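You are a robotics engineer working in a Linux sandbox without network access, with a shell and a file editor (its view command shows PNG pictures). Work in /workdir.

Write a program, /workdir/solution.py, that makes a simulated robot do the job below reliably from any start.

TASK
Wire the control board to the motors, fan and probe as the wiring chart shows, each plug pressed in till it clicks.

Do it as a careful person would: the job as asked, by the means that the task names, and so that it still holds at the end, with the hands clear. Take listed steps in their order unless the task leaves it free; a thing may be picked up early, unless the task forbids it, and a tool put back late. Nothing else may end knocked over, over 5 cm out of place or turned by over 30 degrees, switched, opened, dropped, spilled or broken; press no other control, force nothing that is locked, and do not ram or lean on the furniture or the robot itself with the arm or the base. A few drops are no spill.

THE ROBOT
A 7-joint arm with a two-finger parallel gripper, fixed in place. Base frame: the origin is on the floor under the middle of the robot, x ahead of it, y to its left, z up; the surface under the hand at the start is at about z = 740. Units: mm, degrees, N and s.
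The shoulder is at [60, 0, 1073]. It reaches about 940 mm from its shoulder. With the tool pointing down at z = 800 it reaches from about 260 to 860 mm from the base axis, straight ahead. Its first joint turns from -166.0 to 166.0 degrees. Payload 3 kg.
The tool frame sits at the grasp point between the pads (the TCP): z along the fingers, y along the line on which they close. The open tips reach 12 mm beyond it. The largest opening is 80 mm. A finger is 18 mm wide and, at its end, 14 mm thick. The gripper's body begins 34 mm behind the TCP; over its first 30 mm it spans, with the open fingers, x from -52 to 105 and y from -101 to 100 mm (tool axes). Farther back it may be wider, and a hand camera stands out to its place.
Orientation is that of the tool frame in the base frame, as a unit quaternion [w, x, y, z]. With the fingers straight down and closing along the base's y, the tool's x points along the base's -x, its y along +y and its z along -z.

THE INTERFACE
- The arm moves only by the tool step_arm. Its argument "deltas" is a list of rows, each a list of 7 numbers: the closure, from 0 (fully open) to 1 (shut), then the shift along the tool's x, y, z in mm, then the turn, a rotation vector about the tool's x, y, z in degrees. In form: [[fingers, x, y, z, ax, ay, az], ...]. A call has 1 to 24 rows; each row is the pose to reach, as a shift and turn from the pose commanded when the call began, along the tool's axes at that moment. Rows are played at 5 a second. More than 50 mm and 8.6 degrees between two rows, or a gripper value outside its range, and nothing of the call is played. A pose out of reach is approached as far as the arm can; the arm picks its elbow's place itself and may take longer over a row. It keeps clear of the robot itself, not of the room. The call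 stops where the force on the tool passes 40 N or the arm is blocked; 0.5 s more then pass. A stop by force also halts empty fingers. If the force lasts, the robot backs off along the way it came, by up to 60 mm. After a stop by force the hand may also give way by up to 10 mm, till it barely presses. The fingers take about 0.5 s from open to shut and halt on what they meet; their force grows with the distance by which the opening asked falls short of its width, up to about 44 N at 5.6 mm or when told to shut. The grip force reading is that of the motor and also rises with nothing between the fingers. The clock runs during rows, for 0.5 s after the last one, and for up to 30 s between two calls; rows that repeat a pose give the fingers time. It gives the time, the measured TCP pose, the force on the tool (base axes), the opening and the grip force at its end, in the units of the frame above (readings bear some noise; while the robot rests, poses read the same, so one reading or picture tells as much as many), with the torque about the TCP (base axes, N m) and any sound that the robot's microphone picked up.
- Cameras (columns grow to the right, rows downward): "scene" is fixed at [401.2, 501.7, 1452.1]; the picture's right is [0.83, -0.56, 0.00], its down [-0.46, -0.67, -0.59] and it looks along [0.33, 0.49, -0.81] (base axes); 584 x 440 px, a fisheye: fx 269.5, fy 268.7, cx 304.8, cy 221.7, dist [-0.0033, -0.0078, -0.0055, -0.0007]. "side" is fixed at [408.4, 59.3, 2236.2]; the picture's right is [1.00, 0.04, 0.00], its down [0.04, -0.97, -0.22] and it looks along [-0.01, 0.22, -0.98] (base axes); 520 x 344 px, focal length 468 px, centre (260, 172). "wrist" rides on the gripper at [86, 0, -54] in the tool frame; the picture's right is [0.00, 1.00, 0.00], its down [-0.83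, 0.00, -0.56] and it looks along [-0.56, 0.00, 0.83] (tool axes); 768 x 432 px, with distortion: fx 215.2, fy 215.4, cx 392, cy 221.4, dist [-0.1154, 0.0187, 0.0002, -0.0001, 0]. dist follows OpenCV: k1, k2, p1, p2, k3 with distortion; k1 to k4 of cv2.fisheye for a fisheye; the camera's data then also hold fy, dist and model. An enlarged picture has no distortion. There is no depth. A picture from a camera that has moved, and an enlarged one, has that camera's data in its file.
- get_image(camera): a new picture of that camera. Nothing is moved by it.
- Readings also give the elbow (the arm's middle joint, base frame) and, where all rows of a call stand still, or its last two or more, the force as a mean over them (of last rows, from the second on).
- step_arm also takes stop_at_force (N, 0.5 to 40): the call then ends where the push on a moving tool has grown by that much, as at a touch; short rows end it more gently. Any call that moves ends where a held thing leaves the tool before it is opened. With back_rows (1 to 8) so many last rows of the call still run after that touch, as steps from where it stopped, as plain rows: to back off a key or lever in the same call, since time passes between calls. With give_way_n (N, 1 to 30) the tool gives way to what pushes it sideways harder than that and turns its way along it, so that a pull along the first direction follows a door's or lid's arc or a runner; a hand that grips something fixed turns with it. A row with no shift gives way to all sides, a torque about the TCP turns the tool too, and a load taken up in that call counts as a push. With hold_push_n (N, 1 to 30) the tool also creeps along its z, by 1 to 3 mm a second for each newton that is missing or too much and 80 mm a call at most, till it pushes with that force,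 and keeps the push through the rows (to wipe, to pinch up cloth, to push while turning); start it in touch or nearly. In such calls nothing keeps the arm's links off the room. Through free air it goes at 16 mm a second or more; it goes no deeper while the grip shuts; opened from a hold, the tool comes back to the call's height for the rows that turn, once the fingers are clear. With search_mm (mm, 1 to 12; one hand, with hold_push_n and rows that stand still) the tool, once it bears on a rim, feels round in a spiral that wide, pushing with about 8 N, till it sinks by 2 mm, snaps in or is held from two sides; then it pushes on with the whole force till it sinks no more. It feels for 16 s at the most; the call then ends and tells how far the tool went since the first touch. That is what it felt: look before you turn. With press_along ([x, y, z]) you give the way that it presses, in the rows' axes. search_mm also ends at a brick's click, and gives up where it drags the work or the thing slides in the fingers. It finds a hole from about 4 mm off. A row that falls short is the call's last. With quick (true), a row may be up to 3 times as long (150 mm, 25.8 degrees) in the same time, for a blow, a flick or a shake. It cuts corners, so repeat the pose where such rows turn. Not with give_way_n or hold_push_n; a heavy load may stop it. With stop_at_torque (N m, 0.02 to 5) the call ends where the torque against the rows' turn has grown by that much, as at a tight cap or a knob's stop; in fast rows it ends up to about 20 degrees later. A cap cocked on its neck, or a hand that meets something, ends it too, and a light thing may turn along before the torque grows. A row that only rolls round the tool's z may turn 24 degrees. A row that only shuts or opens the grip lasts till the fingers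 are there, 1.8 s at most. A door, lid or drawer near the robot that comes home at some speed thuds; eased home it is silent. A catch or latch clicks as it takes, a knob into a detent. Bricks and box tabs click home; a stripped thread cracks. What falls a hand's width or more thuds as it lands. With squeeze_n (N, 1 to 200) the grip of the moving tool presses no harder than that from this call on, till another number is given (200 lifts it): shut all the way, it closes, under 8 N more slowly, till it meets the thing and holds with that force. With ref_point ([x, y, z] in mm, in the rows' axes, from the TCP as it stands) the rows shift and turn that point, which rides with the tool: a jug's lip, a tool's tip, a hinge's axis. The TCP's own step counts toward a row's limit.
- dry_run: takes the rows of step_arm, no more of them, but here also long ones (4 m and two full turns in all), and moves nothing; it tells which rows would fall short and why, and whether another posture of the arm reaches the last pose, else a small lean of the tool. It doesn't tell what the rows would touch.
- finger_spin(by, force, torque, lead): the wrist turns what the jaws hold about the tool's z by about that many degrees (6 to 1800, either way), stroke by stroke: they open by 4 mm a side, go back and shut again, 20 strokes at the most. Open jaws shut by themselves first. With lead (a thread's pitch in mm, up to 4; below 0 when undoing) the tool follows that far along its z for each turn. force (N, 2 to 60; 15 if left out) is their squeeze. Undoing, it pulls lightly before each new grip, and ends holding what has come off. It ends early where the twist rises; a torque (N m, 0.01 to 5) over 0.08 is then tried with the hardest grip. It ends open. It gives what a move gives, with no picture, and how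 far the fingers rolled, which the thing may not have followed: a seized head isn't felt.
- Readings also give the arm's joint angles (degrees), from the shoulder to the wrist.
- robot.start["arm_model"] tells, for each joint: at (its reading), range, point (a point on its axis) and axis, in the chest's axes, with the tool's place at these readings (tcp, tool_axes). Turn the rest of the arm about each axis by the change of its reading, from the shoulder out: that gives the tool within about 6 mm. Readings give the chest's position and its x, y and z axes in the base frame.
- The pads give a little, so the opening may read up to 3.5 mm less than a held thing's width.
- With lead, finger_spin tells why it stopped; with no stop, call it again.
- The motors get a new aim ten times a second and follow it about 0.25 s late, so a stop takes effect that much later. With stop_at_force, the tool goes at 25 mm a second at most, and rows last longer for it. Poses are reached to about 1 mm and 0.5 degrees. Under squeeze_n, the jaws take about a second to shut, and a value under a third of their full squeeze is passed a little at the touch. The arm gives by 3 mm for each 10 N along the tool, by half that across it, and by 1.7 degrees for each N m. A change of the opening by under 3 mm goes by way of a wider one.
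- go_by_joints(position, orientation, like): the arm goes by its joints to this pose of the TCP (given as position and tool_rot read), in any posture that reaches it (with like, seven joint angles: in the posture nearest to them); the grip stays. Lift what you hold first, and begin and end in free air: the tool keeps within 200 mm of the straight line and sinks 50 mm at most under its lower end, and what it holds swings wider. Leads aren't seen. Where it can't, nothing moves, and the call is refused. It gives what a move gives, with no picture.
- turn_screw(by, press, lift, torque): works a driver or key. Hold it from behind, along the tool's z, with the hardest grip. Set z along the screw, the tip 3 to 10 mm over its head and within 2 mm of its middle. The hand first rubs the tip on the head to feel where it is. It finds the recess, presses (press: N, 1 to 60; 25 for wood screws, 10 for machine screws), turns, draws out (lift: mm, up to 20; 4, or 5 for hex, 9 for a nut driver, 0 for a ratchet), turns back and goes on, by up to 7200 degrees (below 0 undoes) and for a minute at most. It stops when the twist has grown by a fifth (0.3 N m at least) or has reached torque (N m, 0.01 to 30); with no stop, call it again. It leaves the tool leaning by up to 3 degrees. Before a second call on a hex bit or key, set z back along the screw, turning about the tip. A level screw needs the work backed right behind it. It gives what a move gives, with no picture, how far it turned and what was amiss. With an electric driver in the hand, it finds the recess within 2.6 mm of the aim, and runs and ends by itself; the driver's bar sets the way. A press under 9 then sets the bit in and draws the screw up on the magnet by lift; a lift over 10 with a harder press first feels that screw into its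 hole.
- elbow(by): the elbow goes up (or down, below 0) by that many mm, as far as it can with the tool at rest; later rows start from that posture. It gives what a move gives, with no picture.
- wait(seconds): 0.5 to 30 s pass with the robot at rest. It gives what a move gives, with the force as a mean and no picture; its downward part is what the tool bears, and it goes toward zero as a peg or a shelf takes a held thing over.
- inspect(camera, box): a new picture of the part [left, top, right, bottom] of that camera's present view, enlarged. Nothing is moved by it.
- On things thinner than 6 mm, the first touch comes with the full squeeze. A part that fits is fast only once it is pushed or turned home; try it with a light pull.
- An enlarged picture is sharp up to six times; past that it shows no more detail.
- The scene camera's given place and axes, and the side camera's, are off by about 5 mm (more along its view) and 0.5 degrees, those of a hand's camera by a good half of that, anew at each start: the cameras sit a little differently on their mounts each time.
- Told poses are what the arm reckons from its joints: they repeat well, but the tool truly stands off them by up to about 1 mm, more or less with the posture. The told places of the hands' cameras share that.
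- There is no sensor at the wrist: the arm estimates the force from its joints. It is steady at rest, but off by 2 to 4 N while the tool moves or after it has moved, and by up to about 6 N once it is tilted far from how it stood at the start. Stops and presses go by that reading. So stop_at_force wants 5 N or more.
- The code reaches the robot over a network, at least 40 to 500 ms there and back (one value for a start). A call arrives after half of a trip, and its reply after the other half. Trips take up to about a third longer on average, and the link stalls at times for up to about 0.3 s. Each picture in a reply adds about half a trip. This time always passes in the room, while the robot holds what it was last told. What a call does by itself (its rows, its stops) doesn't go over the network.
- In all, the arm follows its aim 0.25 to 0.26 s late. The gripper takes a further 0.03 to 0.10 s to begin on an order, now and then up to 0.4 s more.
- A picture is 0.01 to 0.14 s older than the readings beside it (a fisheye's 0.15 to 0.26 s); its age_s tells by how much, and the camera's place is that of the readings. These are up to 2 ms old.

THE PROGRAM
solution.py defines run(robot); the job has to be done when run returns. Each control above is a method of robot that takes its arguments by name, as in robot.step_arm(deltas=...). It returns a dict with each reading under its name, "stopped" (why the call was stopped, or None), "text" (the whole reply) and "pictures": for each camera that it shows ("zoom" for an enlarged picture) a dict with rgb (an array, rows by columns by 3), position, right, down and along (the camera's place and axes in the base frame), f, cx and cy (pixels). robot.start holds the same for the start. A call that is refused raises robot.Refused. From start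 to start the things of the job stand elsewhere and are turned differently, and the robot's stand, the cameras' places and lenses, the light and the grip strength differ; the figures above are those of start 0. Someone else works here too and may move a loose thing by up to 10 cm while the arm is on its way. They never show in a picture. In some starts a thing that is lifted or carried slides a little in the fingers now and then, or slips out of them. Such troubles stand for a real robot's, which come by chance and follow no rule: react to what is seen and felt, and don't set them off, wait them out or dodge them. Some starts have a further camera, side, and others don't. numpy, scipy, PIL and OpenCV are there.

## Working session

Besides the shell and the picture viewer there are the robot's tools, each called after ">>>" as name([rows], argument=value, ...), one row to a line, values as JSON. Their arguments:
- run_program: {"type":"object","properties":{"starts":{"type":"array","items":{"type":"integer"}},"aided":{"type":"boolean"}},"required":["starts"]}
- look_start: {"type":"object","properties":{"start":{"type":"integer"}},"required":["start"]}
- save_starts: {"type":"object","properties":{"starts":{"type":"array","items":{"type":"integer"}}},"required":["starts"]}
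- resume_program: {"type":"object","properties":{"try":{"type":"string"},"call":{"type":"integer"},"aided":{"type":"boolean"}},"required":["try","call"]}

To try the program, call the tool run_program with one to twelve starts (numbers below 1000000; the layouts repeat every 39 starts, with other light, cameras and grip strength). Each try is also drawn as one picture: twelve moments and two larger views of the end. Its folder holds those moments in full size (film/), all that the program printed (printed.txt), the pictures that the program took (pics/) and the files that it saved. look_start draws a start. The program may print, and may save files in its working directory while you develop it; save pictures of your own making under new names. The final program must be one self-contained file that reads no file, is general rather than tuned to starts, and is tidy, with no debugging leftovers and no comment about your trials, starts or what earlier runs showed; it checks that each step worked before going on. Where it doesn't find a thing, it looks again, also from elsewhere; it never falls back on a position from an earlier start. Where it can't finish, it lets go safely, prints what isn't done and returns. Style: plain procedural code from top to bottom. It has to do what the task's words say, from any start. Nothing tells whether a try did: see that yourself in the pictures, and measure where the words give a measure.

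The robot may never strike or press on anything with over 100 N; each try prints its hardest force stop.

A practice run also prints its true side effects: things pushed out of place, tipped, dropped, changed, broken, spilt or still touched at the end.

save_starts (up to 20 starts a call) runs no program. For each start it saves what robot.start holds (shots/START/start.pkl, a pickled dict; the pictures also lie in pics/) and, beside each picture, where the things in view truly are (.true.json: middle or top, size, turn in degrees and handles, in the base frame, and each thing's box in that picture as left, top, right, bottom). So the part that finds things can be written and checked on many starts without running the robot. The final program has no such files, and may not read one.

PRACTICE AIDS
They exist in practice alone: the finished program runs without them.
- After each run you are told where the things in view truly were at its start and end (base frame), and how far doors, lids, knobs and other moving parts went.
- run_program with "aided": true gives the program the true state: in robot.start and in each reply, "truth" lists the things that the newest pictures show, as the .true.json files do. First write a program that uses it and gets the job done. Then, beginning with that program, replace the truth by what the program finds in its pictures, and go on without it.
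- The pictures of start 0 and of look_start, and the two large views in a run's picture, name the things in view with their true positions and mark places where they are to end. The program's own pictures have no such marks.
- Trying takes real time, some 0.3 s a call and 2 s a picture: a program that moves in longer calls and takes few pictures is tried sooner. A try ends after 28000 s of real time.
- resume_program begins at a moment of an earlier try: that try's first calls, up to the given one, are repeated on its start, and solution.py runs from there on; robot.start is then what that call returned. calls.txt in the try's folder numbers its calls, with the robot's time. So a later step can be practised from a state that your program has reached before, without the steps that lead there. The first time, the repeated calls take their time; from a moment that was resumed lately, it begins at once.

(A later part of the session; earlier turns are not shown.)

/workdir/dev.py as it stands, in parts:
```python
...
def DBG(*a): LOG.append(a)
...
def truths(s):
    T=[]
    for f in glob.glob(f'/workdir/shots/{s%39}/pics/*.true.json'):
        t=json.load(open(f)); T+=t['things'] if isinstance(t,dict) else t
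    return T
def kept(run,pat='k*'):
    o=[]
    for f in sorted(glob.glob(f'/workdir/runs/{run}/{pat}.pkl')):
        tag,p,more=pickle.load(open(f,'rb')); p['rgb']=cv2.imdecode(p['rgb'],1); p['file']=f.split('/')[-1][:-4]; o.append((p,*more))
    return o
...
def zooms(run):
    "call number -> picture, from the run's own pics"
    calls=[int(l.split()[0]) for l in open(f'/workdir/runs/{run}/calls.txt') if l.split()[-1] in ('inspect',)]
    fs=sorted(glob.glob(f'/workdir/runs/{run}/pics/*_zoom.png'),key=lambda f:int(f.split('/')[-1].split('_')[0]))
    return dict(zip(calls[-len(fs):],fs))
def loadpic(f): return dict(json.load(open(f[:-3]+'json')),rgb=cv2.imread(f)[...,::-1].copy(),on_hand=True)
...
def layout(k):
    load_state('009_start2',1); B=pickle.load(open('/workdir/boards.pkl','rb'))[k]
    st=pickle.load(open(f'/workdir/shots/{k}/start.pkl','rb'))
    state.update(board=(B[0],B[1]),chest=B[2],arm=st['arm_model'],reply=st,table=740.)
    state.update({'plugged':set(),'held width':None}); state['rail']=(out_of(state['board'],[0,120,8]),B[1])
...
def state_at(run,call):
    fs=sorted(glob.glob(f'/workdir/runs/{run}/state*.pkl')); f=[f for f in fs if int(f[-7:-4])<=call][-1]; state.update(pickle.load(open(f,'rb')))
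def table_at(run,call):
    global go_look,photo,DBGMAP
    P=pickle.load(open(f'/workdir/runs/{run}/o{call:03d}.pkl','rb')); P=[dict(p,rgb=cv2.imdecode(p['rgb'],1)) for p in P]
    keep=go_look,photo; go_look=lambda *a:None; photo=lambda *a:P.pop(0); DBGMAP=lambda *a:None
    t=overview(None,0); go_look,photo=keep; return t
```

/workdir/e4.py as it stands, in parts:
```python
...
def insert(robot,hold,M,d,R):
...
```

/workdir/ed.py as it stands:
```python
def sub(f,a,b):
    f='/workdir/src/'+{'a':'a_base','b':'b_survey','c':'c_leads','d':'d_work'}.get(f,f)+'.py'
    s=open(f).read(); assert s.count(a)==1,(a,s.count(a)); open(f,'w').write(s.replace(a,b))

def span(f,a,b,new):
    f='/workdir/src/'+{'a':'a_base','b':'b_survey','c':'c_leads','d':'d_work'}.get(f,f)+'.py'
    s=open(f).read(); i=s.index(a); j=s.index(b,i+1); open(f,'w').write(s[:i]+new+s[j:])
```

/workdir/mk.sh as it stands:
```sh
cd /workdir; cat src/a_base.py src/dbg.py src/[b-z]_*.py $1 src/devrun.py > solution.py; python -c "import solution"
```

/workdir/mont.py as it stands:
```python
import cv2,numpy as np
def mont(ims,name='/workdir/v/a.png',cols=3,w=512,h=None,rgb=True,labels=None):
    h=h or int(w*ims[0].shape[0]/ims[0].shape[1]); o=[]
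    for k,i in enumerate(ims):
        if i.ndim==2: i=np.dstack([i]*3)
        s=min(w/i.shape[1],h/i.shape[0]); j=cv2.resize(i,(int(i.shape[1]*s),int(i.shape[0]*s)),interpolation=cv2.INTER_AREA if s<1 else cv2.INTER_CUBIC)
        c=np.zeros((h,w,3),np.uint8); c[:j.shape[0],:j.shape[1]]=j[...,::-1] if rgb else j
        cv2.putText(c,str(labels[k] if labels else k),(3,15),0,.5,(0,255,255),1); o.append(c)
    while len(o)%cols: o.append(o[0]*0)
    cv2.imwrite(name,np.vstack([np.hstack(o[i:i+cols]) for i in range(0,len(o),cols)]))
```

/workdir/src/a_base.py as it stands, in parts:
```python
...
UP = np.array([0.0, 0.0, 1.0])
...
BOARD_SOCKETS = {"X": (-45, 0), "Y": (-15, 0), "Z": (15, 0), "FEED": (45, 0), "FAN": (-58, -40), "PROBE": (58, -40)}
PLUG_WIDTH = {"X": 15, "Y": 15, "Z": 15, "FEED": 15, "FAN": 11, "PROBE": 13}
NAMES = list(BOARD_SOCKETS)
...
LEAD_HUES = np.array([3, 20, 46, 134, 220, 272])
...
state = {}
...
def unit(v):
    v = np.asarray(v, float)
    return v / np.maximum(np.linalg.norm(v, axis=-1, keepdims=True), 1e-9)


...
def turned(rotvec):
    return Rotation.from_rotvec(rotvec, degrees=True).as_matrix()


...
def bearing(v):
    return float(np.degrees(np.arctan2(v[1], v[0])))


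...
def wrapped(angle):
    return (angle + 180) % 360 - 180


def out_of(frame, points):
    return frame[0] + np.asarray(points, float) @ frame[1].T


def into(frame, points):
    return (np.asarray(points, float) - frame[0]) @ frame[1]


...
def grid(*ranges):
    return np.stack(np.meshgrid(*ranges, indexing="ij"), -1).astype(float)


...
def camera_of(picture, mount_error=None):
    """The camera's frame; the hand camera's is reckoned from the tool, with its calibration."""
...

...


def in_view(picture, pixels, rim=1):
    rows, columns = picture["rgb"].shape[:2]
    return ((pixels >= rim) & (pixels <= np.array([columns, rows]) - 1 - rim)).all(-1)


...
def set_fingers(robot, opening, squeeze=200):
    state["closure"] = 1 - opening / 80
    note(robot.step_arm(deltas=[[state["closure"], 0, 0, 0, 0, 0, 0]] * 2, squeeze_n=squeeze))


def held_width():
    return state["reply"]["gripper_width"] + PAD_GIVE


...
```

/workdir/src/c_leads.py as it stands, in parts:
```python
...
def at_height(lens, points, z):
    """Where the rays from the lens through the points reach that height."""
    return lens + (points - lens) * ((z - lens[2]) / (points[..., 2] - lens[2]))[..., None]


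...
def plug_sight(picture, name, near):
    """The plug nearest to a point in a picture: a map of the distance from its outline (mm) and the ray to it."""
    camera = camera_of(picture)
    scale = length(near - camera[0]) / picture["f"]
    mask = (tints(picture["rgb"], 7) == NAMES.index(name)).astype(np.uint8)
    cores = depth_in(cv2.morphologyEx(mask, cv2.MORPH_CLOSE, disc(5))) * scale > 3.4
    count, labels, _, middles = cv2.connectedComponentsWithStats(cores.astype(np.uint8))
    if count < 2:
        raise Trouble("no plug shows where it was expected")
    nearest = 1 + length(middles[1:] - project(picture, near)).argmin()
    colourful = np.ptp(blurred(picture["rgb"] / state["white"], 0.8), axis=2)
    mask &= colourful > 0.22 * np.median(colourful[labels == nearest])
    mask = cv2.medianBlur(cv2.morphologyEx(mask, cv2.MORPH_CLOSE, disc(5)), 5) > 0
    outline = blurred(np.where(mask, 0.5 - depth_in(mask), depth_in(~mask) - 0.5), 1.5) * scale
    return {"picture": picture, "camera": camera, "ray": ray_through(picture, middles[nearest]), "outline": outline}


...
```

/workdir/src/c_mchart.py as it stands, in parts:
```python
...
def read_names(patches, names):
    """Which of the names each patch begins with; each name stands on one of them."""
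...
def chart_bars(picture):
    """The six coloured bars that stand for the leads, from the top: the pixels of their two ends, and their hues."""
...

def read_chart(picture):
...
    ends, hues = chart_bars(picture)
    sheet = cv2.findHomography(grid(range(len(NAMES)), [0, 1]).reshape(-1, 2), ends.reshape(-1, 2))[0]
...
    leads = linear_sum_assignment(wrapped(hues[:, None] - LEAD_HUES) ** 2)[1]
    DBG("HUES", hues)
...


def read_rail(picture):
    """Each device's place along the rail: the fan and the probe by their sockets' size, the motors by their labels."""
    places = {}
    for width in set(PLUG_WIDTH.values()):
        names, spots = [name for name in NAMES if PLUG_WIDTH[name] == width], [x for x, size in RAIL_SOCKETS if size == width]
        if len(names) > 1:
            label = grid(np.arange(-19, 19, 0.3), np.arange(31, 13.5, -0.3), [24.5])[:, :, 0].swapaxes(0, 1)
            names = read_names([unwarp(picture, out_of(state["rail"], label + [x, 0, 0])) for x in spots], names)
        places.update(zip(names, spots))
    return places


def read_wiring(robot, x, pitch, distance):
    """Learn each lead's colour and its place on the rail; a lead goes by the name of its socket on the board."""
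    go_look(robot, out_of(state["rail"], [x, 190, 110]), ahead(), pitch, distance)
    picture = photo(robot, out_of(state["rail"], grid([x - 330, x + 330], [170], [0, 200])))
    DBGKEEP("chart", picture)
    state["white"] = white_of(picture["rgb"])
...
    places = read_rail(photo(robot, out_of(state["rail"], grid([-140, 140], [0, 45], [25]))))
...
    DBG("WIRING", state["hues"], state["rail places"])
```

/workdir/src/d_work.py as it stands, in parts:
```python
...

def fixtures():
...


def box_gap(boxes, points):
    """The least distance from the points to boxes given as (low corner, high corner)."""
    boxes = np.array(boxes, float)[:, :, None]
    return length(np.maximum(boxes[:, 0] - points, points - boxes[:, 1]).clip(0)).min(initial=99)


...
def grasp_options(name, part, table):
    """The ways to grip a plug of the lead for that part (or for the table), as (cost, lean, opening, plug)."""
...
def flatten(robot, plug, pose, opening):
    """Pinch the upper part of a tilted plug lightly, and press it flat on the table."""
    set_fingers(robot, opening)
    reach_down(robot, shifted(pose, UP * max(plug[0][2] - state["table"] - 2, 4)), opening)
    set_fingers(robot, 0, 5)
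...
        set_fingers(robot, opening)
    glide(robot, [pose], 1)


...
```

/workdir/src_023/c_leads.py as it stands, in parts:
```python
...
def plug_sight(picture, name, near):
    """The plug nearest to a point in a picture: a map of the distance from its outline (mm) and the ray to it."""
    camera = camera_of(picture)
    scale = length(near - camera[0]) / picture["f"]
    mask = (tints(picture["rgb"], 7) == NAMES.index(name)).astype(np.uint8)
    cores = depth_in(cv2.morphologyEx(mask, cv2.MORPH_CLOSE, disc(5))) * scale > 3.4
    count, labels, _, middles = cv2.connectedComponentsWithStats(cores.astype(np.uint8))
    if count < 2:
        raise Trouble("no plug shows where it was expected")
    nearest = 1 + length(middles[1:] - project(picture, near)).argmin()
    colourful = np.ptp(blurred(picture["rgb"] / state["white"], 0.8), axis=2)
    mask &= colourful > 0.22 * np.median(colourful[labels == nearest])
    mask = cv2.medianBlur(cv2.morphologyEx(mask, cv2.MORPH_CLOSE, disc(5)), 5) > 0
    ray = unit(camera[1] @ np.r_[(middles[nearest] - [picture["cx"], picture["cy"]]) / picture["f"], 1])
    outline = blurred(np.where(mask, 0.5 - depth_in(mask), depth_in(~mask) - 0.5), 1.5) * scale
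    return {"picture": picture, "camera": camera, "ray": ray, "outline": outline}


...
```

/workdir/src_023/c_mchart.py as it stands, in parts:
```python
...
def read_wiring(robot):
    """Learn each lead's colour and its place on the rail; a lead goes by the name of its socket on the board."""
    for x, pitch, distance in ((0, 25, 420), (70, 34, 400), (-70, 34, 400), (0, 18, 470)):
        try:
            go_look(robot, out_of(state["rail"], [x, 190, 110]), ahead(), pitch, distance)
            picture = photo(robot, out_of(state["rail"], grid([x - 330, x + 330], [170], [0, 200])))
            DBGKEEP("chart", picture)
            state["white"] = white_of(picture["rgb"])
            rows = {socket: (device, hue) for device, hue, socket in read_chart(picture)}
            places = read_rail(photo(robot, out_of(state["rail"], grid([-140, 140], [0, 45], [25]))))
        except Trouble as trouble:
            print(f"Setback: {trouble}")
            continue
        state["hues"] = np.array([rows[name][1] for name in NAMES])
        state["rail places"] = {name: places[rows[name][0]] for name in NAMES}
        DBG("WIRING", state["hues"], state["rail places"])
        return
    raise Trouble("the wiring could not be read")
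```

View /workdir/v/a.png

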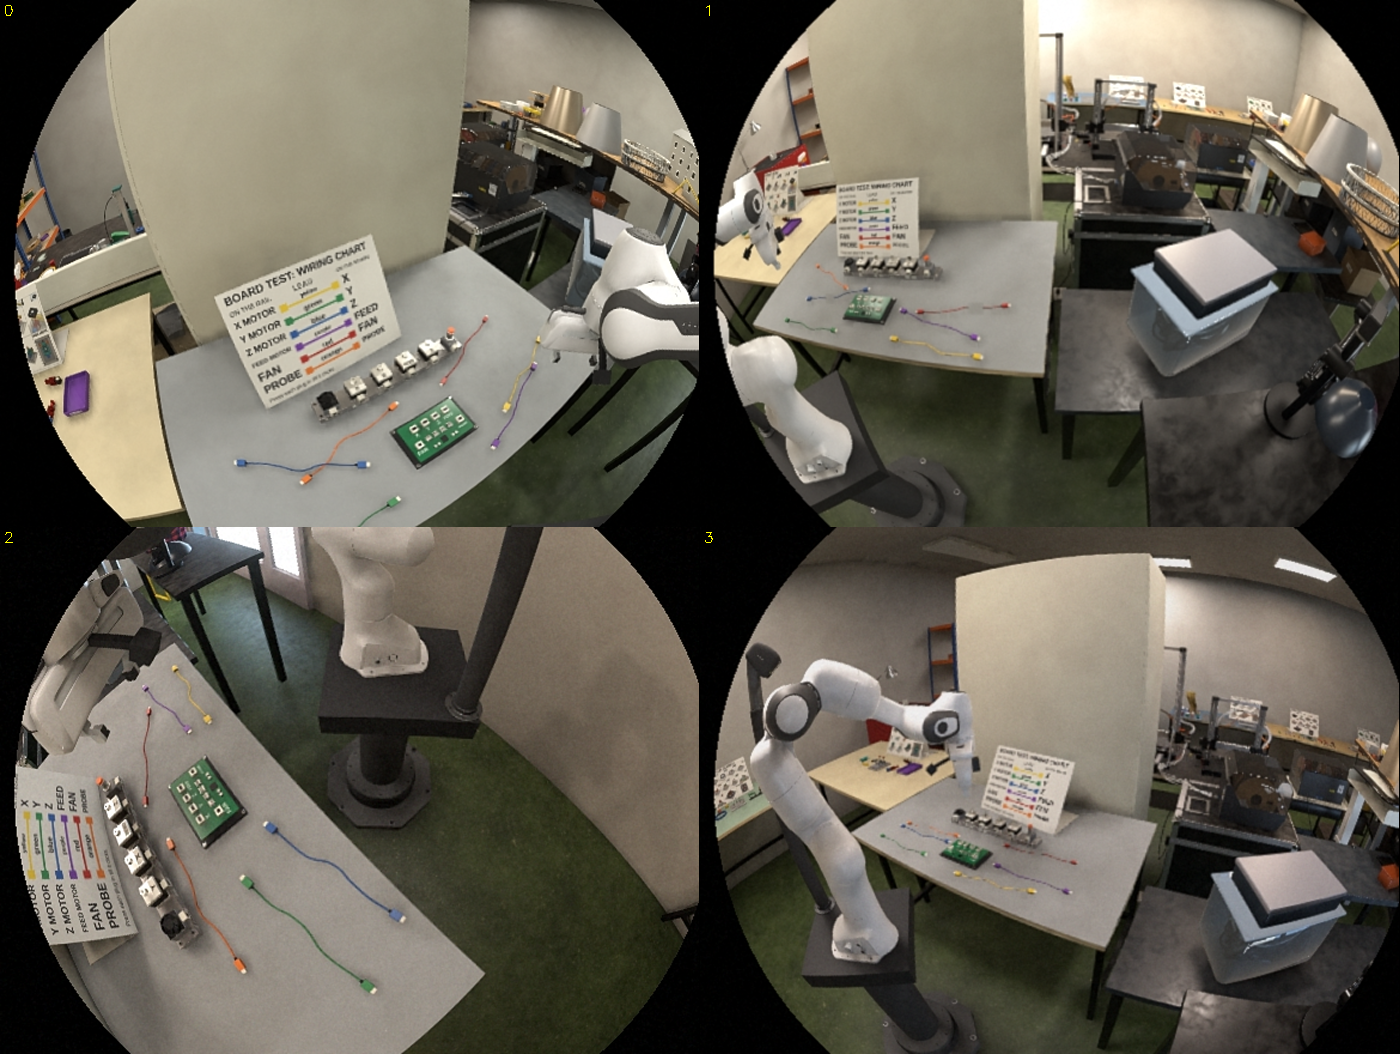

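```bash
cd /workdir && python - <<'E'
exec(open('/workdir/ed.py').read())
f='c_mchart'
span(f,'def read_chart','def read_rail','''def read_chart(picture):
    """The chart's frame, amid its lower edge, and its rows as (device on the rail, hue of the lead, socket on the board).
    Places on the sheet are counted in rows from the first bar, and in bar lengths from the bars' left ends."""
    ends, hues = chart_bars(picture)
    sheet = cv2.findHomography(grid(range(len(NAMES)), [0, 1]).reshape(-1, 2), ends.reshape(-1, 2))[0]
    columns = []
    for left, right in ((-0.92, -0.08), (1.08, 1.78)):
        cells = [grid(row + np.linspace(-0.68, 0.36, 49), np.arange(left, right, 0.005)) for row in range(len(NAMES))]
        pixels = [cv2.perspectiveTransform(cell, sheet).astype(np.float32) for cell in cells]
        columns.append(read_names([cv2.remap(picture["rgb"], cell, None, cv2.INTER_CUBIC) for cell in pixels], NAMES))
    leads = linear_sum_assignment(wrapped(hues[:, None] - LEAD_HUES) ** 2)[1]
    DBG("HUES", hues)
    lens, corners = camera_of(picture)[0], cv2.perspectiveTransform(grid([6.24], [-0.97, 1.99]), sheet)[0]
    left, right = at_height(lens, lens + [ray_through(picture, corner) for corner in corners], state["table"] + 3)
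    return ((left + right) / 2, turned(UP * bearing(right - left))), list(zip(columns[0], LEAD_HUES[leads], columns[1]))


''')
sub(f,'''    rows = {socket: (device, hue) for device, hue, socket in read_chart(picture)}
''','''    state["chart"], rows = read_chart(picture)
''')
sub(f,'''    state["hues"] = np.array([rows[name][1] for name in NAMES])
    state["rail places"] = {name: places[rows[name][0]] for name in NAMES}
''','''    state["hues"] = np.array([hue for name in NAMES for _, hue, socket in rows if socket == name])
    state["rail places"] = {socket: places[device] for device, _, socket in rows}
''')
sub('a','def in_view(','''def ray_through(picture, pixel):
    """The direction in which a pixel of an enlarged picture lies."""
    return unit(camera_of(picture)[1] @ np.r_[(pixel - [picture["cx"], picture["cy"]]) / picture["f"], 1])


def in_view(''')
sub('c','''    ray = unit(camera[1] @ np.r_[(middles[nearest] - [picture["cx"], picture["cy"]]) / picture["f"], 1])
''','')
sub('c','"ray": ray,','"ray": ray_through(picture, middles[nearest]),')
span('d','def fixtures','def box_gap','''def fixtures():
    """Points on the board with its plugs, on the rail with its devices, and on the chart."""
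    board = [grid(np.linspace(-83, 83, 25), np.linspace(-85, 27, 17), [-9]), grid(np.linspace(-68, 68, 18), np.linspace(-68, 8, 10), [2])]
    board += [grid([-7, 0, 7], [-5, 5], [12, 22]) + [*BOARD_SOCKETS[name], 0] for name, part in state["plugged"] if part == "board"]
    rail = [grid(np.linspace(-215, 215, 70), [8, 20, 35, 50, 60], [-16, 4, 24]), grid(np.linspace(-190, 190, 62), [0], [-6, 7]),
            grid(np.linspace(-190, 190, 62), [24, 34, 44], [37, 50])]
    chart = [grid(np.linspace(-222, 222, 38), np.arange(0, 320, 12), [10]) @ turned([60, 0, 0]).T]
    return np.vstack([out_of(state[part], points.reshape(-1, 3))
                      for part, grids in (("board", board), ("rail", rail), ("chart", chart)) for points in grids])


''')
sub('d','''    set_fingers(robot, 0, 5)
''','''    set_fingers(robot, 0, 5)
    if held_width() < 5:
        set_fingers(robot, opening)
''')
E
cat > t22.py <<'E'
exec(open('dev.py').read())
for r,c,name in (('024_start133',305,'FAN'),('024_start127',309,'PROBE'),('024_start129',362,'PROBE')):
    state_at(r,c); p=kept(r,'k*chart')[0][0]; state['chart']=read_chart(p)[0]; T=table_at(r,c); width=PLUG_WIDTH[name]
    print(into(state['board'],state['chart'][0]),[(round(o[0],1),o[1]) for o in grasp_options(name,'rail',T)])
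for k in range(39):
    layout(k); T=truths(k); o=[]
    for c in ('yellow','green','blue','purple','red','orange'):
        P=np.unique([t['middle'] for t in T if t['name']==c+' plug'],axis=0)
        if len(P):
            P=into(state['board'],P)
            if P[:,1].max()>130: o.append((c,P[:,:2].round().tolist()))
    if o: print(k,o)
E
python t22.py
```

```text
[-106.13  239.02  -25.18] [(np.float64(1.0), 25), (np.float64(1.8), 15), (np.float64(3.3), 35), (np.float64(6.1), 45)]
[-119.1   242.05  -25.12] [(np.float64(9.6), 25), (np.float64(7.1), 15), (np.float64(10.5), 35), (np.float64(11.8), 45)]
[ 60.07 270.64 -24.72] [(np.float64(3.7), 25), (np.float64(4.9), 15), (np.float64(4.0), 35), (np.float64(5.6), 45)]Traceback (most recent call last):
  File "/workdir/t22.py", line 8, in <module>
    P=np.unique([t['middle'] for t in T if t['name']==c+' plug'],axis=0)
                 ~^^^^^^^^^^
KeyError: 'middle'
```

```bash
cd /workdir && sh mk.sh
```

```text
(no output)
```

>>> run_program(starts=[138,139,140,141,142,144,145,147,148,149,150,151])

```text
start 138: the program ran to its end; ended at 568 s after 364 calls; force stops 0; side effects: none; picture: runs/025_start138/film.png
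truly, at the start (base frame, mm): yellow lead middle [617.0, 220.0, 742.0]; yellow plug middle [520.0, 320.0, 745.0], turned 44.0 degrees; yellow plug middle [715.0, 123.0, 745.0], turned -135.0 degrees; green lead middle [120.0, 546.0, 742.0]; green plug middle [17.0, 640.0, 745.0], turned 49.0 degrees; green plug middle [225.0, 457.0, 745.0], turned -131.0 degrees; blue lead middle [253.0, 602.0, 742.0]; blue plug middle [140.0, 682.0, 745.0], turned 56.0 degrees; blue plug middle [369.0, 526.0, 745.0], turned -124.0 degrees; purple lead middle [681.0, 230.0, 742.0]; purple plug middle [561.0, 297.0, 745.0], turned 56.0 degrees; purple plug middle [807.0, 173.0, 745.0], turned -116.0 degrees; red lead middle [717.0, 219.0, 743.0]; red plug middle [627.0, 324.0, 745.0], turned 44.0 degrees; red plug middle [801.0, 109.0, 745.0], turned -139.0 degrees; orange lead middle [312.0, 581.0, 742.0]
truly, at the end (base frame, mm): yellow lead middle [431.0, 449.0, 795.0]; yellow plug middle [399.0, 436.0, 775.0], turned 134.0 degrees; yellow plug middle [487.0, 510.0, 776.0], turned -45.0 degrees; green lead middle [431.0, 468.0, 785.0]; green plug middle [421.0, 414.0, 775.0], turned 135.0 degrees; green plug middle [437.0, 561.0, 776.0], turned -45.0 degrees; blue lead middle [492.0, 376.0, 784.0]; blue plug middle [589.0, 408.0, 776.0], turned -45.0 degrees; blue plug middle [443.0, 393.0, 775.0], turned 137.0 degrees; purple lead middle [478.0, 398.0, 797.0]; purple plug middle [464.0, 371.0, 775.0], turned 136.0 degrees; purple plug middle [538.0, 459.0, 776.0], turned -45.0 degrees; red lead middle [372.0, 496.0, 781.0]; red plug middle [363.0, 416.0, 775.0], turned 135.0 degrees; red plug middle [386.0, 612.0, 776.0], turned -45.0 degrees; orange lead middle [524.0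, 344.0, 779.0]
All twelve plugs clicked home.

start 139: the program ran to its end; ended at 594 s after 369 calls; force stops 0; side effects: none; picture: runs/025_start139/film.png
truly, at the start (base frame, mm): yellow lead middle [502.0, 110.0, 742.0]; yellow plug middle [412.0, 216.0, 745.0], turned 40.0 degrees; yellow plug middle [592.0, 5.0, 745.0], turned -140.0 degrees; green lead middle [144.0, 558.0, 742.0]; green plug middle [100.0, 689.0, 745.0], turned 20.0 degrees; green plug middle [192.0, 428.0, 745.0], turned -160.0 degrees; blue lead middle [308.0, 487.0, 742.0]; blue plug middle [188.0, 557.0, 745.0], turned 61.0 degrees; blue plug middle [430.0, 423.0, 745.0], turned -119.0 degrees; purple lead middle [621.0, 173.0, 742.0]; purple plug middle [519.0, 266.0, 745.0], turned 48.0 degrees; purple plug middle [725.0, 81.0, 745.0], turned -132.0 degrees; red lead middle [653.0, 228.0, 742.0]; red plug middle [538.0, 306.0, 745.0], turned 55.0 degrees; red plug middle [765.0, 147.0, 745.0], turned -125.0 degrees; orange lead middle [280.0, 642.0, 742.0]
truly, at the end (base frame, mm): yellow lead middle [398.0, 414.0, 794.0]; yellow plug middle [364.0, 401.0, 775.0], turned 134.0 degrees; yellow plug middle [452.0, 475.0, 776.0], turned -45.0 degrees; green lead middle [369.0, 429.0, 789.0]; green plug middle [386.0, 379.0, 775.0], turned 135.0 degrees; green plug middle [401.0, 526.0, 776.0], turned -45.0 degrees; blue lead middle [457.0, 340.0, 788.0]; blue plug middle [554.0, 373.0, 776.0], turned -45.0 degrees; blue plug middle [407.0, 357.0, 775.0], turned 136.0 degrees; purple lead middle [435.0, 372.0, 789.0]; purple plug middle [429.0, 336.0, 775.0], turned 136.0 degrees; purple plug middle [503.0, 424.0, 776.0], turned -45.0 degrees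; red lead middle [337.0, 461.0, 780.0]; red plug middle [327.0, 381.0, 775.0], turned 135.0 degrees; red plug middle [350.0, 577.0, 776.0], turned -45.0 degrees; orange lead middle [488.0, 308.0, 781.0]
All twelve plugs clicked home.

start 140: the program ran to its end; ended at 608 s after 401 calls; force stops 0; side effects: none; picture: runs/025_start140/film.png
truly, at the start (base frame, mm): yellow lead middle [561.0, 75.0, 742.0]; yellow plug middle [468.0, 177.0, 745.0], turned 43.0 degrees; yellow plug middle [655.0, -27.0, 745.0], turned -137.0 degrees; green lead middle [134.0, 496.0, 742.0]; green plug middle [24.0, 581.0, 745.0], turned 53.0 degrees; green plug middle [246.0, 415.0, 745.0], turned -127.0 degrees; blue lead middle [248.0, 493.0, 742.0]; blue plug middle [203.0, 624.0, 745.0], turned 20.0 degrees; blue plug middle [298.0, 364.0, 745.0], turned -160.0 degrees; purple lead middle [601.0, 368.0, 742.0]; purple plug middle [487.0, 447.0, 745.0], turned 55.0 degrees; purple plug middle [715.0, 289.0, 745.0], turned -125.0 degrees; red lead middle [717.0, 252.0, 742.0]; red plug middle [588.0, 301.0, 745.0], turned 68.0 degrees; red plug middle [845.0, 199.0, 745.0], turned -112.0 degrees; orange lead middle [244.0, 663.0, 742.0]
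truly, at the end (base frame, mm): yellow lead middle [429.0, 451.0, 795.0]; yellow plug middle [399.0, 437.0, 776.0], turned 135.0 degrees; yellow plug middle [487.0, 510.0, 776.0], turned -45.0 degrees; green lead middle [404.0, 462.0, 794.0]; green plug middle [421.0, 414.0, 775.0], turned 135.0 degrees; green plug middle [436.0, 561.0, 776.0], turned -45.0 degrees; blue lead middle [491.0, 377.0, 785.0]; blue plug middle [589.0, 408.0, 776.0], turned -45.0 degrees; blue plug middle [443.0, 392.0, 776.0], turned 137.0 degrees; purple lead middle [468.0, 408.0, 788.0]; purple plug middle [464.0, 371.0, 775.0], turned 136.0 degrees; purple plug middle [538.0, 459.0, 776.0], turned -45.0 degrees; red lead middle [372.0, 496.0, 781.0]; red plug middle [363.0, 416.0, 775.0], turned 135.0 degrees; red plug middle [386.0, 612.0, 776.0], turned -45.0 degrees; orange lead middle [524.0, 344.0, 780.0]
All twelve plugs clicked home.

start 141: the program ran to its end; ended at 542 s after 365 calls; force stops 0; side effects: none; picture: runs/025_start141/film.png
truly, at the start (base frame, mm): yellow lead middle [592.0, 97.0, 743.0]; yellow plug middle [463.0, 144.0, 745.0], turned 75.0 degrees; yellow plug middle [718.0, 39.0, 745.0], turned -116.0 degrees; green lead middle [171.0, 520.0, 742.0]; green plug middle [43.0, 575.0, 745.0], turned 68.0 degrees; green plug middle [300.0, 470.0, 745.0], turned -112.0 degrees; blue lead middle [120.0, 496.0, 742.0]; blue plug middle [-3.0, 561.0, 745.0], turned 63.0 degrees; blue plug middle [244.0, 436.0, 745.0], turned -117.0 degrees; purple lead middle [557.0, 99.0, 742.0]; purple plug middle [492.0, 221.0, 745.0], turned 31.0 degrees; purple plug middle [625.0, -22.0, 745.0], turned -151.0 degrees; red lead middle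 [650.0, 210.0, 742.0]; red plug middle [533.0, 285.0, 745.0], turned 57.0 degrees; red plug middle [764.0, 133.0, 745.0], turned -123.0 degrees; orange lead middle [329.0, 543.0, 742.0]
truly, at the end (base frame, mm): yellow lead middle [387.0, 421.0, 797.0]; yellow plug middle [452.0, 475.0, 776.0], turned -45.0 degrees; yellow plug middle [364.0, 401.0, 776.0], turned 134.0 degrees; green lead middle [368.0, 428.0, 792.0]; green plug middle [386.0, 379.0, 775.0], turned 135.0 degrees; green plug middle [401.0, 526.0, 776.0], turned -45.0 degrees; blue lead middle [456.0, 341.0, 787.0]; blue plug middle [408.0, 357.0, 776.0], turned 136.0 degrees; blue plug middle [554.0, 373.0, 776.0], turned -45.0 degrees; purple lead middle [436.0, 370.0, 791.0]; purple plug middle [429.0, 336.0, 775.0], turned 136.0 degrees; purple plug middle [503.0, 424.0, 776.0], turned -45.0 degrees; red lead middle [337.0, 461.0, 781.0]; red plug middle [327.0, 381.0, 775.0], turned 135.0 degrees; red plug middle [350.0, 577.0, 776.0], turned -45.0 degrees; orange lead middle [488.0, 310.0, 781.0]
All twelve plugs clicked home.

start 142: the program ran to its end; ended at 573 s after 367 calls; force stops 0; side effects: none; picture: runs/025_start142/film.png
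truly, at the start (base frame, mm): yellow lead middle [527.0, 154.0, 742.0]; yellow plug middle [432.0, 255.0, 745.0], turned 44.0 degrees; yellow plug middle [621.0, 52.0, 745.0], turned -137.0 degrees; green lead middle [119.0, 620.0, 742.0]; green plug middle [27.0, 723.0, 745.0], turned 43.0 degrees; green plug middle [214.0, 520.0, 745.0], turned -137.0 degrees; blue lead middle [199.0, 642.0, 742.0]; blue plug middle [98.0, 737.0, 745.0], turned 48.0 degrees; blue plug middle [304.0, 551.0, 745.0], turned -132.0 degrees; purple lead middle [505.0, 222.0, 742.0]; purple plug middle [389.0, 298.0, 745.0], turned 58.0 degrees; purple plug middle [620.0, 146.0, 745.0], turned -123.0 degrees; red lead middle [689.0, 266.0, 742.0]; red plug middle [575.0, 345.0, 745.0], turned 54.0 degrees; red plug middle [800.0, 183.0, 745.0], turned -126.0 degrees; orange lead middle [293.0, 698.0, 742.0]
truly, at the end (base frame, mm): yellow lead middle [425.0, 518.0, 787.0]; yellow plug middle [399.0, 507.0, 776.0], turned 134.0 degrees; yellow plug middle [487.0, 581.0, 776.0], turned -45.0 degrees; green lead middle [426.0, 538.0, 781.0]; green plug middle [421.0, 485.0, 775.0], turned 135.0 degrees; green plug middle [436.0, 632.0, 776.0], turned -45.0 degrees; blue lead middle [489.0, 450.0, 780.0]; blue plug middle [443.0, 463.0, 776.0], turned 136.0 degrees; blue plug middle [589.0, 479.0, 776.0], turned -45.0 degrees; purple lead middle [482.0, 466.0, 797.0]; purple plug middle [464.0, 442.0, 775.0], turned 136.0 degrees; purple plug middle [539.0, 530.0, 776.0], turned -45.0 degrees; red lead middle [371.0, 568.0, 783.0]; red plug middle [363.0, 487.0, 774.0], turned 135.0 degrees; red plug middle [386.0, 683.0, 776.0], turned -45.0 degrees; orange lead middle [526.0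, 410.0, 779.0]
Setback: the labels could not be read
All twelve plugs clicked home.

start 144: the program ran to its end; ended at 600 s after 371 calls; force stops 0; side effects: none; picture: runs/025_start144/film.png
truly, at the start (base frame, mm): yellow lead middle [529.0, 112.0, 742.0]; yellow plug middle [418.0, 195.0, 745.0], turned 53.0 degrees; yellow plug middle [640.0, 29.0, 745.0], turned -127.0 degrees; green lead middle [138.0, 555.0, 742.0]; green plug middle [39.0, 652.0, 745.0], turned 46.0 degrees; green plug middle [239.0, 461.0, 745.0], turned -134.0 degrees; blue lead middle [199.0, 617.0, 742.0]; blue plug middle [95.0, 708.0, 745.0], turned 50.0 degrees; blue plug middle [307.0, 530.0, 745.0], turned -130.0 degrees; purple lead middle [700.0, 249.0, 742.0]; purple plug middle [602.0, 347.0, 745.0], turned 45.0 degrees; purple plug middle [799.0, 152.0, 745.0], turned -135.0 degrees; red lead middle [516.0, 221.0, 742.0]; red plug middle [387.0, 273.0, 745.0], turned 67.0 degrees; orange lead middle [350.0, 667.0, 742.0]; orange plug middle [274.0, 783.0, 745.0], turned 32.0 degrees
truly, at the end (base frame, mm): yellow lead middle [436.0, 449.0, 793.0]; yellow plug middle [400.0, 436.0, 775.0], turned 135.0 degrees; yellow plug middle [487.0, 510.0, 776.0], turned -45.0 degrees; green lead middle [403.0, 465.0, 788.0]; green plug middle [421.0, 415.0, 776.0], turned 134.0 degrees; green plug middle [436.0, 561.0, 776.0], turned -45.0 degrees; blue lead middle [495.0, 366.0, 779.0]; blue plug middle [443.0, 393.0, 775.0], turned 135.0 degrees; blue plug middle [589.0, 408.0, 776.0], turned -45.0 degrees; purple lead middle [474.0, 403.0, 792.0]; purple plug middle [465.0, 371.0, 775.0], turned 137.0 degrees; purple plug middle [538.0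, 459.0, 776.0], turned -45.0 degrees; red lead middle [372.0, 496.0, 781.0]; red plug middle [363.0, 416.0, 775.0], turned 135.0 degrees; red plug middle [386.0, 612.0, 776.0], turned -45.0 degrees; orange lead middle [524.0, 343.0, 779.0]
Setback: a label is blank
All twelve plugs clicked home.

start 145: the program ran to its end; ended at 686 s after 374 calls; force stops 0; side effects: none; picture: runs/025_start145/film.png
truly, at the start (base frame, mm): yellow lead middle [693.0, 149.0, 742.0]; yellow plug middle [593.0, 245.0, 745.0], turned 46.0 degrees; yellow plug middle [792.0, 52.0, 745.0], turned -134.0 degrees; green lead middle [238.0, 621.0, 743.0]; green plug middle [177.0, 745.0, 745.0], turned 28.0 degrees; green plug middle [303.0, 498.0, 745.0], turned -153.0 degrees; blue lead middle [263.0, 573.0, 743.0]; blue plug middle [134.0, 613.0, 745.0], turned 62.0 degrees; blue plug middle [399.0, 579.0, 745.0], turned -78.0 degrees; purple lead middle [570.0, 97.0, 742.0]; purple plug middle [495.0, 213.0, 745.0], turned 33.0 degrees; purple plug middle [646.0, -19.0, 745.0], turned -147.0 degrees; red lead middle [744.0, 289.0, 742.0]; red plug middle [617.0, 343.0, 745.0], turned 66.0 degrees; red plug middle [870.0, 231.0, 745.0], turned -114.0 degrees; orange lead middle [337.0, 623.0, 742.0]
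truly, at the end (base frame, mm): yellow lead middle [467.0, 414.0, 795.0]; yellow plug middle [434.0, 401.0, 775.0], turned 134.0 degrees; yellow plug middle [523.0, 475.0, 777.0], turned -45.0 degrees; green lead middle [437.0, 430.0, 789.0]; green plug middle [472.0, 526.0, 776.0], turned -45.0 degrees; green plug middle [456.0, 379.0, 775.0], turned 135.0 degrees; blue lead middle [527.0, 340.0, 784.0]; blue plug middle [624.0, 372.0, 776.0], turned -46.0 degrees; blue plug middle [478.0, 357.0, 775.0], turned 137.0 degrees; purple lead middle [518.0, 359.0, 800.0]; purple plug middle [500.0, 336.0, 775.0], turned 136.0 degrees; purple plug middle [574.0, 424.0, 776.0], turned -45.0 degrees; red lead middle [406.0, 461.0, 782.0]; red plug middle [398.0, 381.0, 775.0], turned 135.0 degrees; red plug middle [421.0, 577.0, 776.0], turned -45.0 degrees; orange lead middle [560.0, 311.0, 778.0]
All twelve plugs clicked home.

start 147: the program ran to its end; ended at 641 s after 371 calls; force stops 0; side effects: none; picture: runs/025_start147/film.png
truly, at the start (base frame, mm): yellow lead middle [650.0, 56.0, 742.0]; yellow plug middle [545.0, 146.0, 745.0], turned 49.0 degrees; yellow plug middle [755.0, -34.0, 745.0], turned -131.0 degrees; green lead middle [271.0, 461.0, 744.0]; green plug middle [154.0, 535.0, 745.0], turned 56.0 degrees; green plug middle [391.0, 390.0, 745.0], turned -124.0 degrees; blue lead middle [315.0, 436.0, 742.0]; blue plug middle [233.0, 547.0, 745.0], turned 46.0 degrees; blue plug middle [398.0, 325.0, 745.0], turned -139.0 degrees; purple lead middle [587.0, 204.0, 742.0]; purple plug middle [458.0, 255.0, 745.0], turned 69.0 degrees; purple plug middle [716.0, 154.0, 745.0], turned -111.0 degrees; red lead middle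 [759.0, 186.0, 742.0]; red plug middle [660.0, 283.0, 745.0], turned 45.0 degrees; red plug middle [855.0, 86.0, 745.0], turned -135.0 degrees; orange lead middle [397.0, 625.0, 742.0]
truly, at the end (base frame, mm): yellow lead middle [532.0, 416.0, 796.0]; yellow plug middle [594.0, 475.0, 776.0], turned -45.0 degrees; yellow plug middle [506.0, 401.0, 775.0], turned 134.0 degrees; green lead middle [509.0, 428.0, 791.0]; green plug middle [543.0, 526.0, 776.0], turned -45.0 degrees; green plug middle [527.0, 379.0, 775.0], turned 135.0 degrees; blue lead middle [599.0, 339.0, 787.0]; blue plug middle [695.0, 373.0, 776.0], turned -45.0 degrees; blue plug middle [549.0, 357.0, 775.0], turned 135.0 degrees; purple lead middle [582.0, 367.0, 796.0]; purple plug middle [571.0, 336.0, 775.0], turned 135.0 degrees; purple plug middle [642.0, 423.0, 777.0], turned -51.0 degrees; red lead middle [477.0, 462.0, 781.0]; red plug middle [469.0, 381.0, 774.0], turned 135.0 degrees; red plug middle [492.0, 577.0, 776.0], turned -45.0 degrees; orange lead middle [632.0, 305.0, 776.0]
All twelve plugs clicked home.

start 148: the program ran to its end; ended at 708 s after 363 calls; force stops 0; side effects: none; picture: runs/025_start148/film.png
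truly, at the start (base frame, mm): yellow lead middle [520.0, 86.0, 742.0]; yellow plug middle [398.0, 151.0, 745.0], turned 62.0 degrees; yellow plug middle [642.0, 20.0, 745.0], turned -118.0 degrees; green lead middle [142.0, 485.0, 742.0]; green plug middle [50.0, 589.0, 745.0], turned 43.0 degrees; green plug middle [238.0, 385.0, 745.0], turned -137.0 degrees; blue lead middle [193.0, 549.0, 742.0]; blue plug middle [132.0, 673.0, 745.0], turned 27.0 degrees; blue plug middle [259.0, 427.0, 745.0], turned -153.0 degrees; purple lead middle [577.0, 119.0, 742.0]; purple plug middle [450.0, 174.0, 745.0], turned 67.0 degrees; purple plug middle [705.0, 65.0, 745.0], turned -113.0 degrees; red lead middle [658.0, 195.0, 742.0]; red plug middle [546.0, 277.0, 745.0], turned 53.0 degrees; red plug middle [768.0, 110.0, 745.0], turned -127.0 degrees; orange lead middle [348.0, 524.0, 742.0]
truly, at the end (base frame, mm): yellow lead middle [435.0, 378.0, 793.0]; yellow plug middle [399.0, 366.0, 775.0], turned 133.0 degrees; yellow plug middle [487.0, 440.0, 776.0], turned -45.0 degrees; green lead middle [404.0, 393.0, 789.0]; green plug middle [421.0, 344.0, 775.0], turned 135.0 degrees; green plug middle [436.0, 490.0, 776.0], turned -45.0 degrees; blue lead middle [491.0, 307.0, 788.0]; blue plug middle [443.0, 322.0, 775.0], turned 136.0 degrees; blue plug middle [589.0, 337.0, 776.0], turned -45.0 degrees; purple lead middle [473.0, 334.0, 790.0]; purple plug middle [538.0, 388.0, 776.0], turned -45.0 degrees; purple plug middle [464.0, 301.0, 775.0], turned 136.0 degrees; red lead middle [372.0, 426.0, 781.0]; red plug middle [363.0, 346.0, 775.0], turned 135.0 degrees; red plug middle [386.0, 541.0, 776.0], turned -45.0 degrees; orange lead middle [524.0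, 273.0, 778.0]
All twelve plugs clicked home.

start 149: the program ran to its end; ended at 666 s after 402 calls; force stops 0; side effects: none; picture: runs/025_start149/film.png
truly, at the start (base frame, mm): yellow lead middle [668.0, 196.0, 745.0]; yellow plug middle [542.0, 252.0, 745.0], turned 60.0 degrees; yellow plug middle [799.0, 152.0, 745.0], turned -105.0 degrees; green lead middle [300.0, 525.0, 742.0]; green plug middle [247.0, 653.0, 745.0], turned 23.0 degrees; green plug middle [357.0, 399.0, 745.0], turned -157.0 degrees; blue lead middle [237.0, 499.0, 742.0]; blue plug middle [170.0, 620.0, 745.0], turned 30.0 degrees; blue plug middle [309.0, 381.0, 745.0], turned -150.0 degrees; purple lead middle [676.0, 238.0, 743.0]; purple plug middle [631.0, 369.0, 745.0], turned 21.0 degrees; purple plug middle [718.0, 105.0, 745.0], turned -163.0 degrees; red lead middle [711.0, 153.0, 742.0]; red plug middle [648.0, 276.0, 745.0], turned 24.0 degrees; orange lead middle [290.0, 656.0, 742.0]; orange plug middle [170.0, 726.0, 745.0], turned 59.0 degrees
truly, at the end (base frame, mm): yellow lead middle [501.0, 447.0, 794.0]; yellow plug middle [558.0, 510.0, 776.0], turned -45.0 degrees; yellow plug middle [470.0, 436.0, 775.0], turned 135.0 degrees; green lead middle [474.0, 464.0, 789.0]; green plug middle [507.0, 561.0, 776.0], turned -45.0 degrees; green plug middle [491.0, 415.0, 775.0], turned 134.0 degrees; blue lead middle [568.0, 379.0, 790.0]; blue plug middle [513.0, 393.0, 775.0], turned 136.0 degrees; blue plug middle [660.0, 408.0, 776.0], turned -45.0 degrees; purple lead middle [543.0, 398.0, 786.0]; purple plug middle [535.0, 372.0, 775.0], turned 136.0 degrees; purple plug middle [609.0, 459.0, 776.0], turned -45.0 degrees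; red lead middle [442.0, 497.0, 780.0]; red plug middle [433.0, 416.0, 774.0], turned 135.0 degrees; red plug middle [456.0, 612.0, 776.0], turned -45.0 degrees; orange lead middle [596.0, 343.0, 780.0]
All twelve plugs clicked home.

start 150: the program ran to its end; ended at 758 s after 406 calls; force stops 0; side effects: none; picture: runs/025_start150/film.png
truly, at the start (base frame, mm): yellow lead middle [572.0, 112.0, 742.0]; yellow plug middle [476.0, 212.0, 745.0], turned 43.0 degrees; yellow plug middle [667.0, 11.0, 745.0], turned -136.0 degrees; green lead middle [240.0, 459.0, 742.0]; green plug middle [158.0, 571.0, 745.0], turned 37.0 degrees; green plug middle [325.0, 350.0, 745.0], turned -143.0 degrees; blue lead middle [336.0, 606.0, 742.0]; blue plug middle [281.0, 733.0, 745.0], turned 24.0 degrees; blue plug middle [395.0, 481.0, 745.0], turned -156.0 degrees; purple lead middle [694.0, 276.0, 743.0]; purple plug middle [628.0, 398.0, 745.0], turned 31.0 degrees; purple plug middle [753.0, 151.0, 745.0], turned -158.0 degrees; red lead middle [780.0, 160.0, 742.0]; red plug middle [890.0, 76.0, 745.0], turned -127.0 degrees; orange lead middle [438.0, 585.0, 742.0]; orange plug middle [353.0, 694.0, 745.0], turned 36.0 degrees
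truly, at the end (base frame, mm): yellow lead middle [545.0, 412.0, 790.0]; yellow plug middle [506.0, 401.0, 775.0], turned 135.0 degrees; yellow plug middle [594.0, 475.0, 776.0], turned -45.0 degrees; green lead middle [503.0, 434.0, 785.0]; green plug middle [543.0, 526.0, 776.0], turned -45.0 degrees; green plug middle [527.0, 379.0, 776.0], turned 134.0 degrees; blue lead middle [597.0, 343.0, 788.0]; blue plug middle [549.0, 358.0, 775.0], turned 137.0 degrees; blue plug middle [696.0, 373.0, 776.0], turned -45.0 degrees; purple lead middle [576.0, 371.0, 789.0]; purple plug middle [571.0, 336.0, 775.0], turned 136.0 degrees; purple plug middle [645.0, 424.0, 776.0], turned -45.0 degrees; red lead middle [470.0, 463.0, 781.0]; red plug middle [468.0, 381.0, 775.0], turned 135.0 degrees; red plug middle [492.0, 577.0, 776.0], turned -45.0 degrees; orange lead middle [631.0, 308.0, 777.0]
All twelve plugs clicked home.

start 151: the program ran to its end; ended at 587 s after 374 calls; force stops 0; side effects: none; picture: runs/025_start151/film.png
truly, at the start (base frame, mm): yellow lead middle [568.0, 128.0, 742.0]; yellow plug middle [454.0, 208.0, 745.0], turned 55.0 degrees; yellow plug middle [681.0, 49.0, 745.0], turned -125.0 degrees; green lead middle [141.0, 450.0, 742.0]; green plug middle [68.0, 568.0, 745.0], turned 33.0 degrees; green plug middle [218.0, 335.0, 745.0], turned -147.0 degrees; blue lead middle [217.0, 640.0, 743.0]; blue plug middle [135.0, 752.0, 745.0], turned 40.0 degrees; blue plug middle [282.0, 519.0, 745.0], turned -162.0 degrees; purple lead middle [524.0, 187.0, 742.0]; purple plug middle [421.0, 279.0, 745.0], turned 48.0 degrees; purple plug middle [628.0, 95.0, 745.0], turned -132.0 degrees; red lead middle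 [609.0, 202.0, 742.0]; red plug middle [490.0, 273.0, 745.0], turned 58.0 degrees; red plug middle [726.0, 127.0, 745.0], turned -122.0 degrees; orange lead middle [250.0, 591.0, 742.0]
truly, at the end (base frame, mm): yellow lead middle [366.0, 449.0, 791.0]; yellow plug middle [329.0, 436.0, 775.0], turned 135.0 degrees; yellow plug middle [417.0, 510.0, 776.0], turned -45.0 degrees; green lead middle [330.0, 467.0, 790.0]; green plug middle [366.0, 561.0, 776.0], turned -45.0 degrees; green plug middle [350.0, 415.0, 776.0], turned 134.0 degrees; blue lead middle [421.0, 376.0, 784.0]; blue plug middle [519.0, 408.0, 776.0], turned -45.0 degrees; blue plug middle [372.0, 393.0, 775.0], turned 135.0 degrees; purple lead middle [412.0, 394.0, 798.0]; purple plug middle [394.0, 371.0, 776.0], turned 136.0 degrees; purple plug middle [468.0, 459.0, 776.0], turned -45.0 degrees; red lead middle [299.0, 498.0, 784.0]; red plug middle [292.0, 416.0, 775.0], turned 136.0 degrees; red plug middle [315.0, 612.0, 776.0], turned -45.0 degrees; orange lead middle [453.0, 346.0, 780.0]
All twelve plugs clicked home.
```

```bash
cd /workdir; ls runs/025_start147 | grep -vE "^(k|m|o|state)[0-9]"; grep -E "FEED rail|pop" runs/025_start147/dbg.txt | cut -c1-150; grep -h READ runs/025_start14[24]/dbg.txt; python - <<'E'
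import sys; sys.path.insert(0,'/workdir')
exec(open('/workdir/dev.py').read())
K=kept('025_start147','k*check'); ims=[k[0]['rgb'][::-1,::-1] for k in K[-2:]]
for r in ('025_start142','025_start144'):
    Z=zooms(r); c=int(kept(r,'k*chart')[0][0]['file'][1:4]); ims+=[loadpic(Z[k])['rgb'][::-1,::-1] for k in (c,c+1) if k in Z]
mont(ims,cols=2,w=768)
E
```

```text
calls.txt
dbg.txt
film
film.png
pics
printed.txt
solution.py
[21 36.1] PICK FEED rail [(array([  28.1, -137.9]), 116), (array([276.2, -28.6]), -69)] 7
[40 75.0] PRESS FEED rail [2.3 0.2 6.9] snap
[369 638.0] check FEED rail 1.0 1.0
[371 640.1] check FEED rail 0.94 1.0
[17 30.5] READ [0.85, 0.92, 0.9, -1.67, 0.56, 0.65] [0.4, 0.29, 0.35, -0.28, 0.14, -0.41] [0 1 2 3 4 5]
[21 33.1] READ [0.85, 0.86, 0.91, 0.63, 0.57, 0.66] [0.42, 0.38, 0.36, 0.14, 0.14, -0.4] [0 1 2 3 4 5]
[21 33.1] READ [0.8, 0.94, 0.84, 0.6, 0.56, 0.62] [0.37, 0.31, 0.26, 0.19, 0.14, -0.47] [0 1 2 3 4 5]
[22 33.1] READ [0.94, 0.82, 0.65, 0.89] [0.3, 0.39, -1.54, 0.27] [1 0 3 2]
[17 28.2] READ [0.87, 0.91, 0.86, 0.66, 0.56, 0.64] [0.39, 0.31, 0.28, 0.07, 0.15, -0.4] [0 1 2 3 4 5]
[17 28.2] READ [0.79, 0.88, 0.83, 0.61, 0.56, 0.64] [0.34, 0.27, 0.25, 0.18, 0.13, -0.46] [0 1 2 3 4 5]
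[22 30.9] READ [0.78, 0.92, 0.85, 0.67, 0.56, 0.64] [0.35, 0.3, 0.24, 0.11, 0.14, -0.4] [0 1 2 3 4 5]
[22 30.9] READ [0.8, 0.86, 0.84, 0.61, 0.57, 0.64] [0.35, 0.23, 0.22, 0.18, 0.15, -0.4] [0 1 2 3 4 5]
[23 30.9] READ [0.91, 0.71, 0.73, 0.89] [0.27, 0.29, -1.45, 0.28] [1 0 3 2]
```

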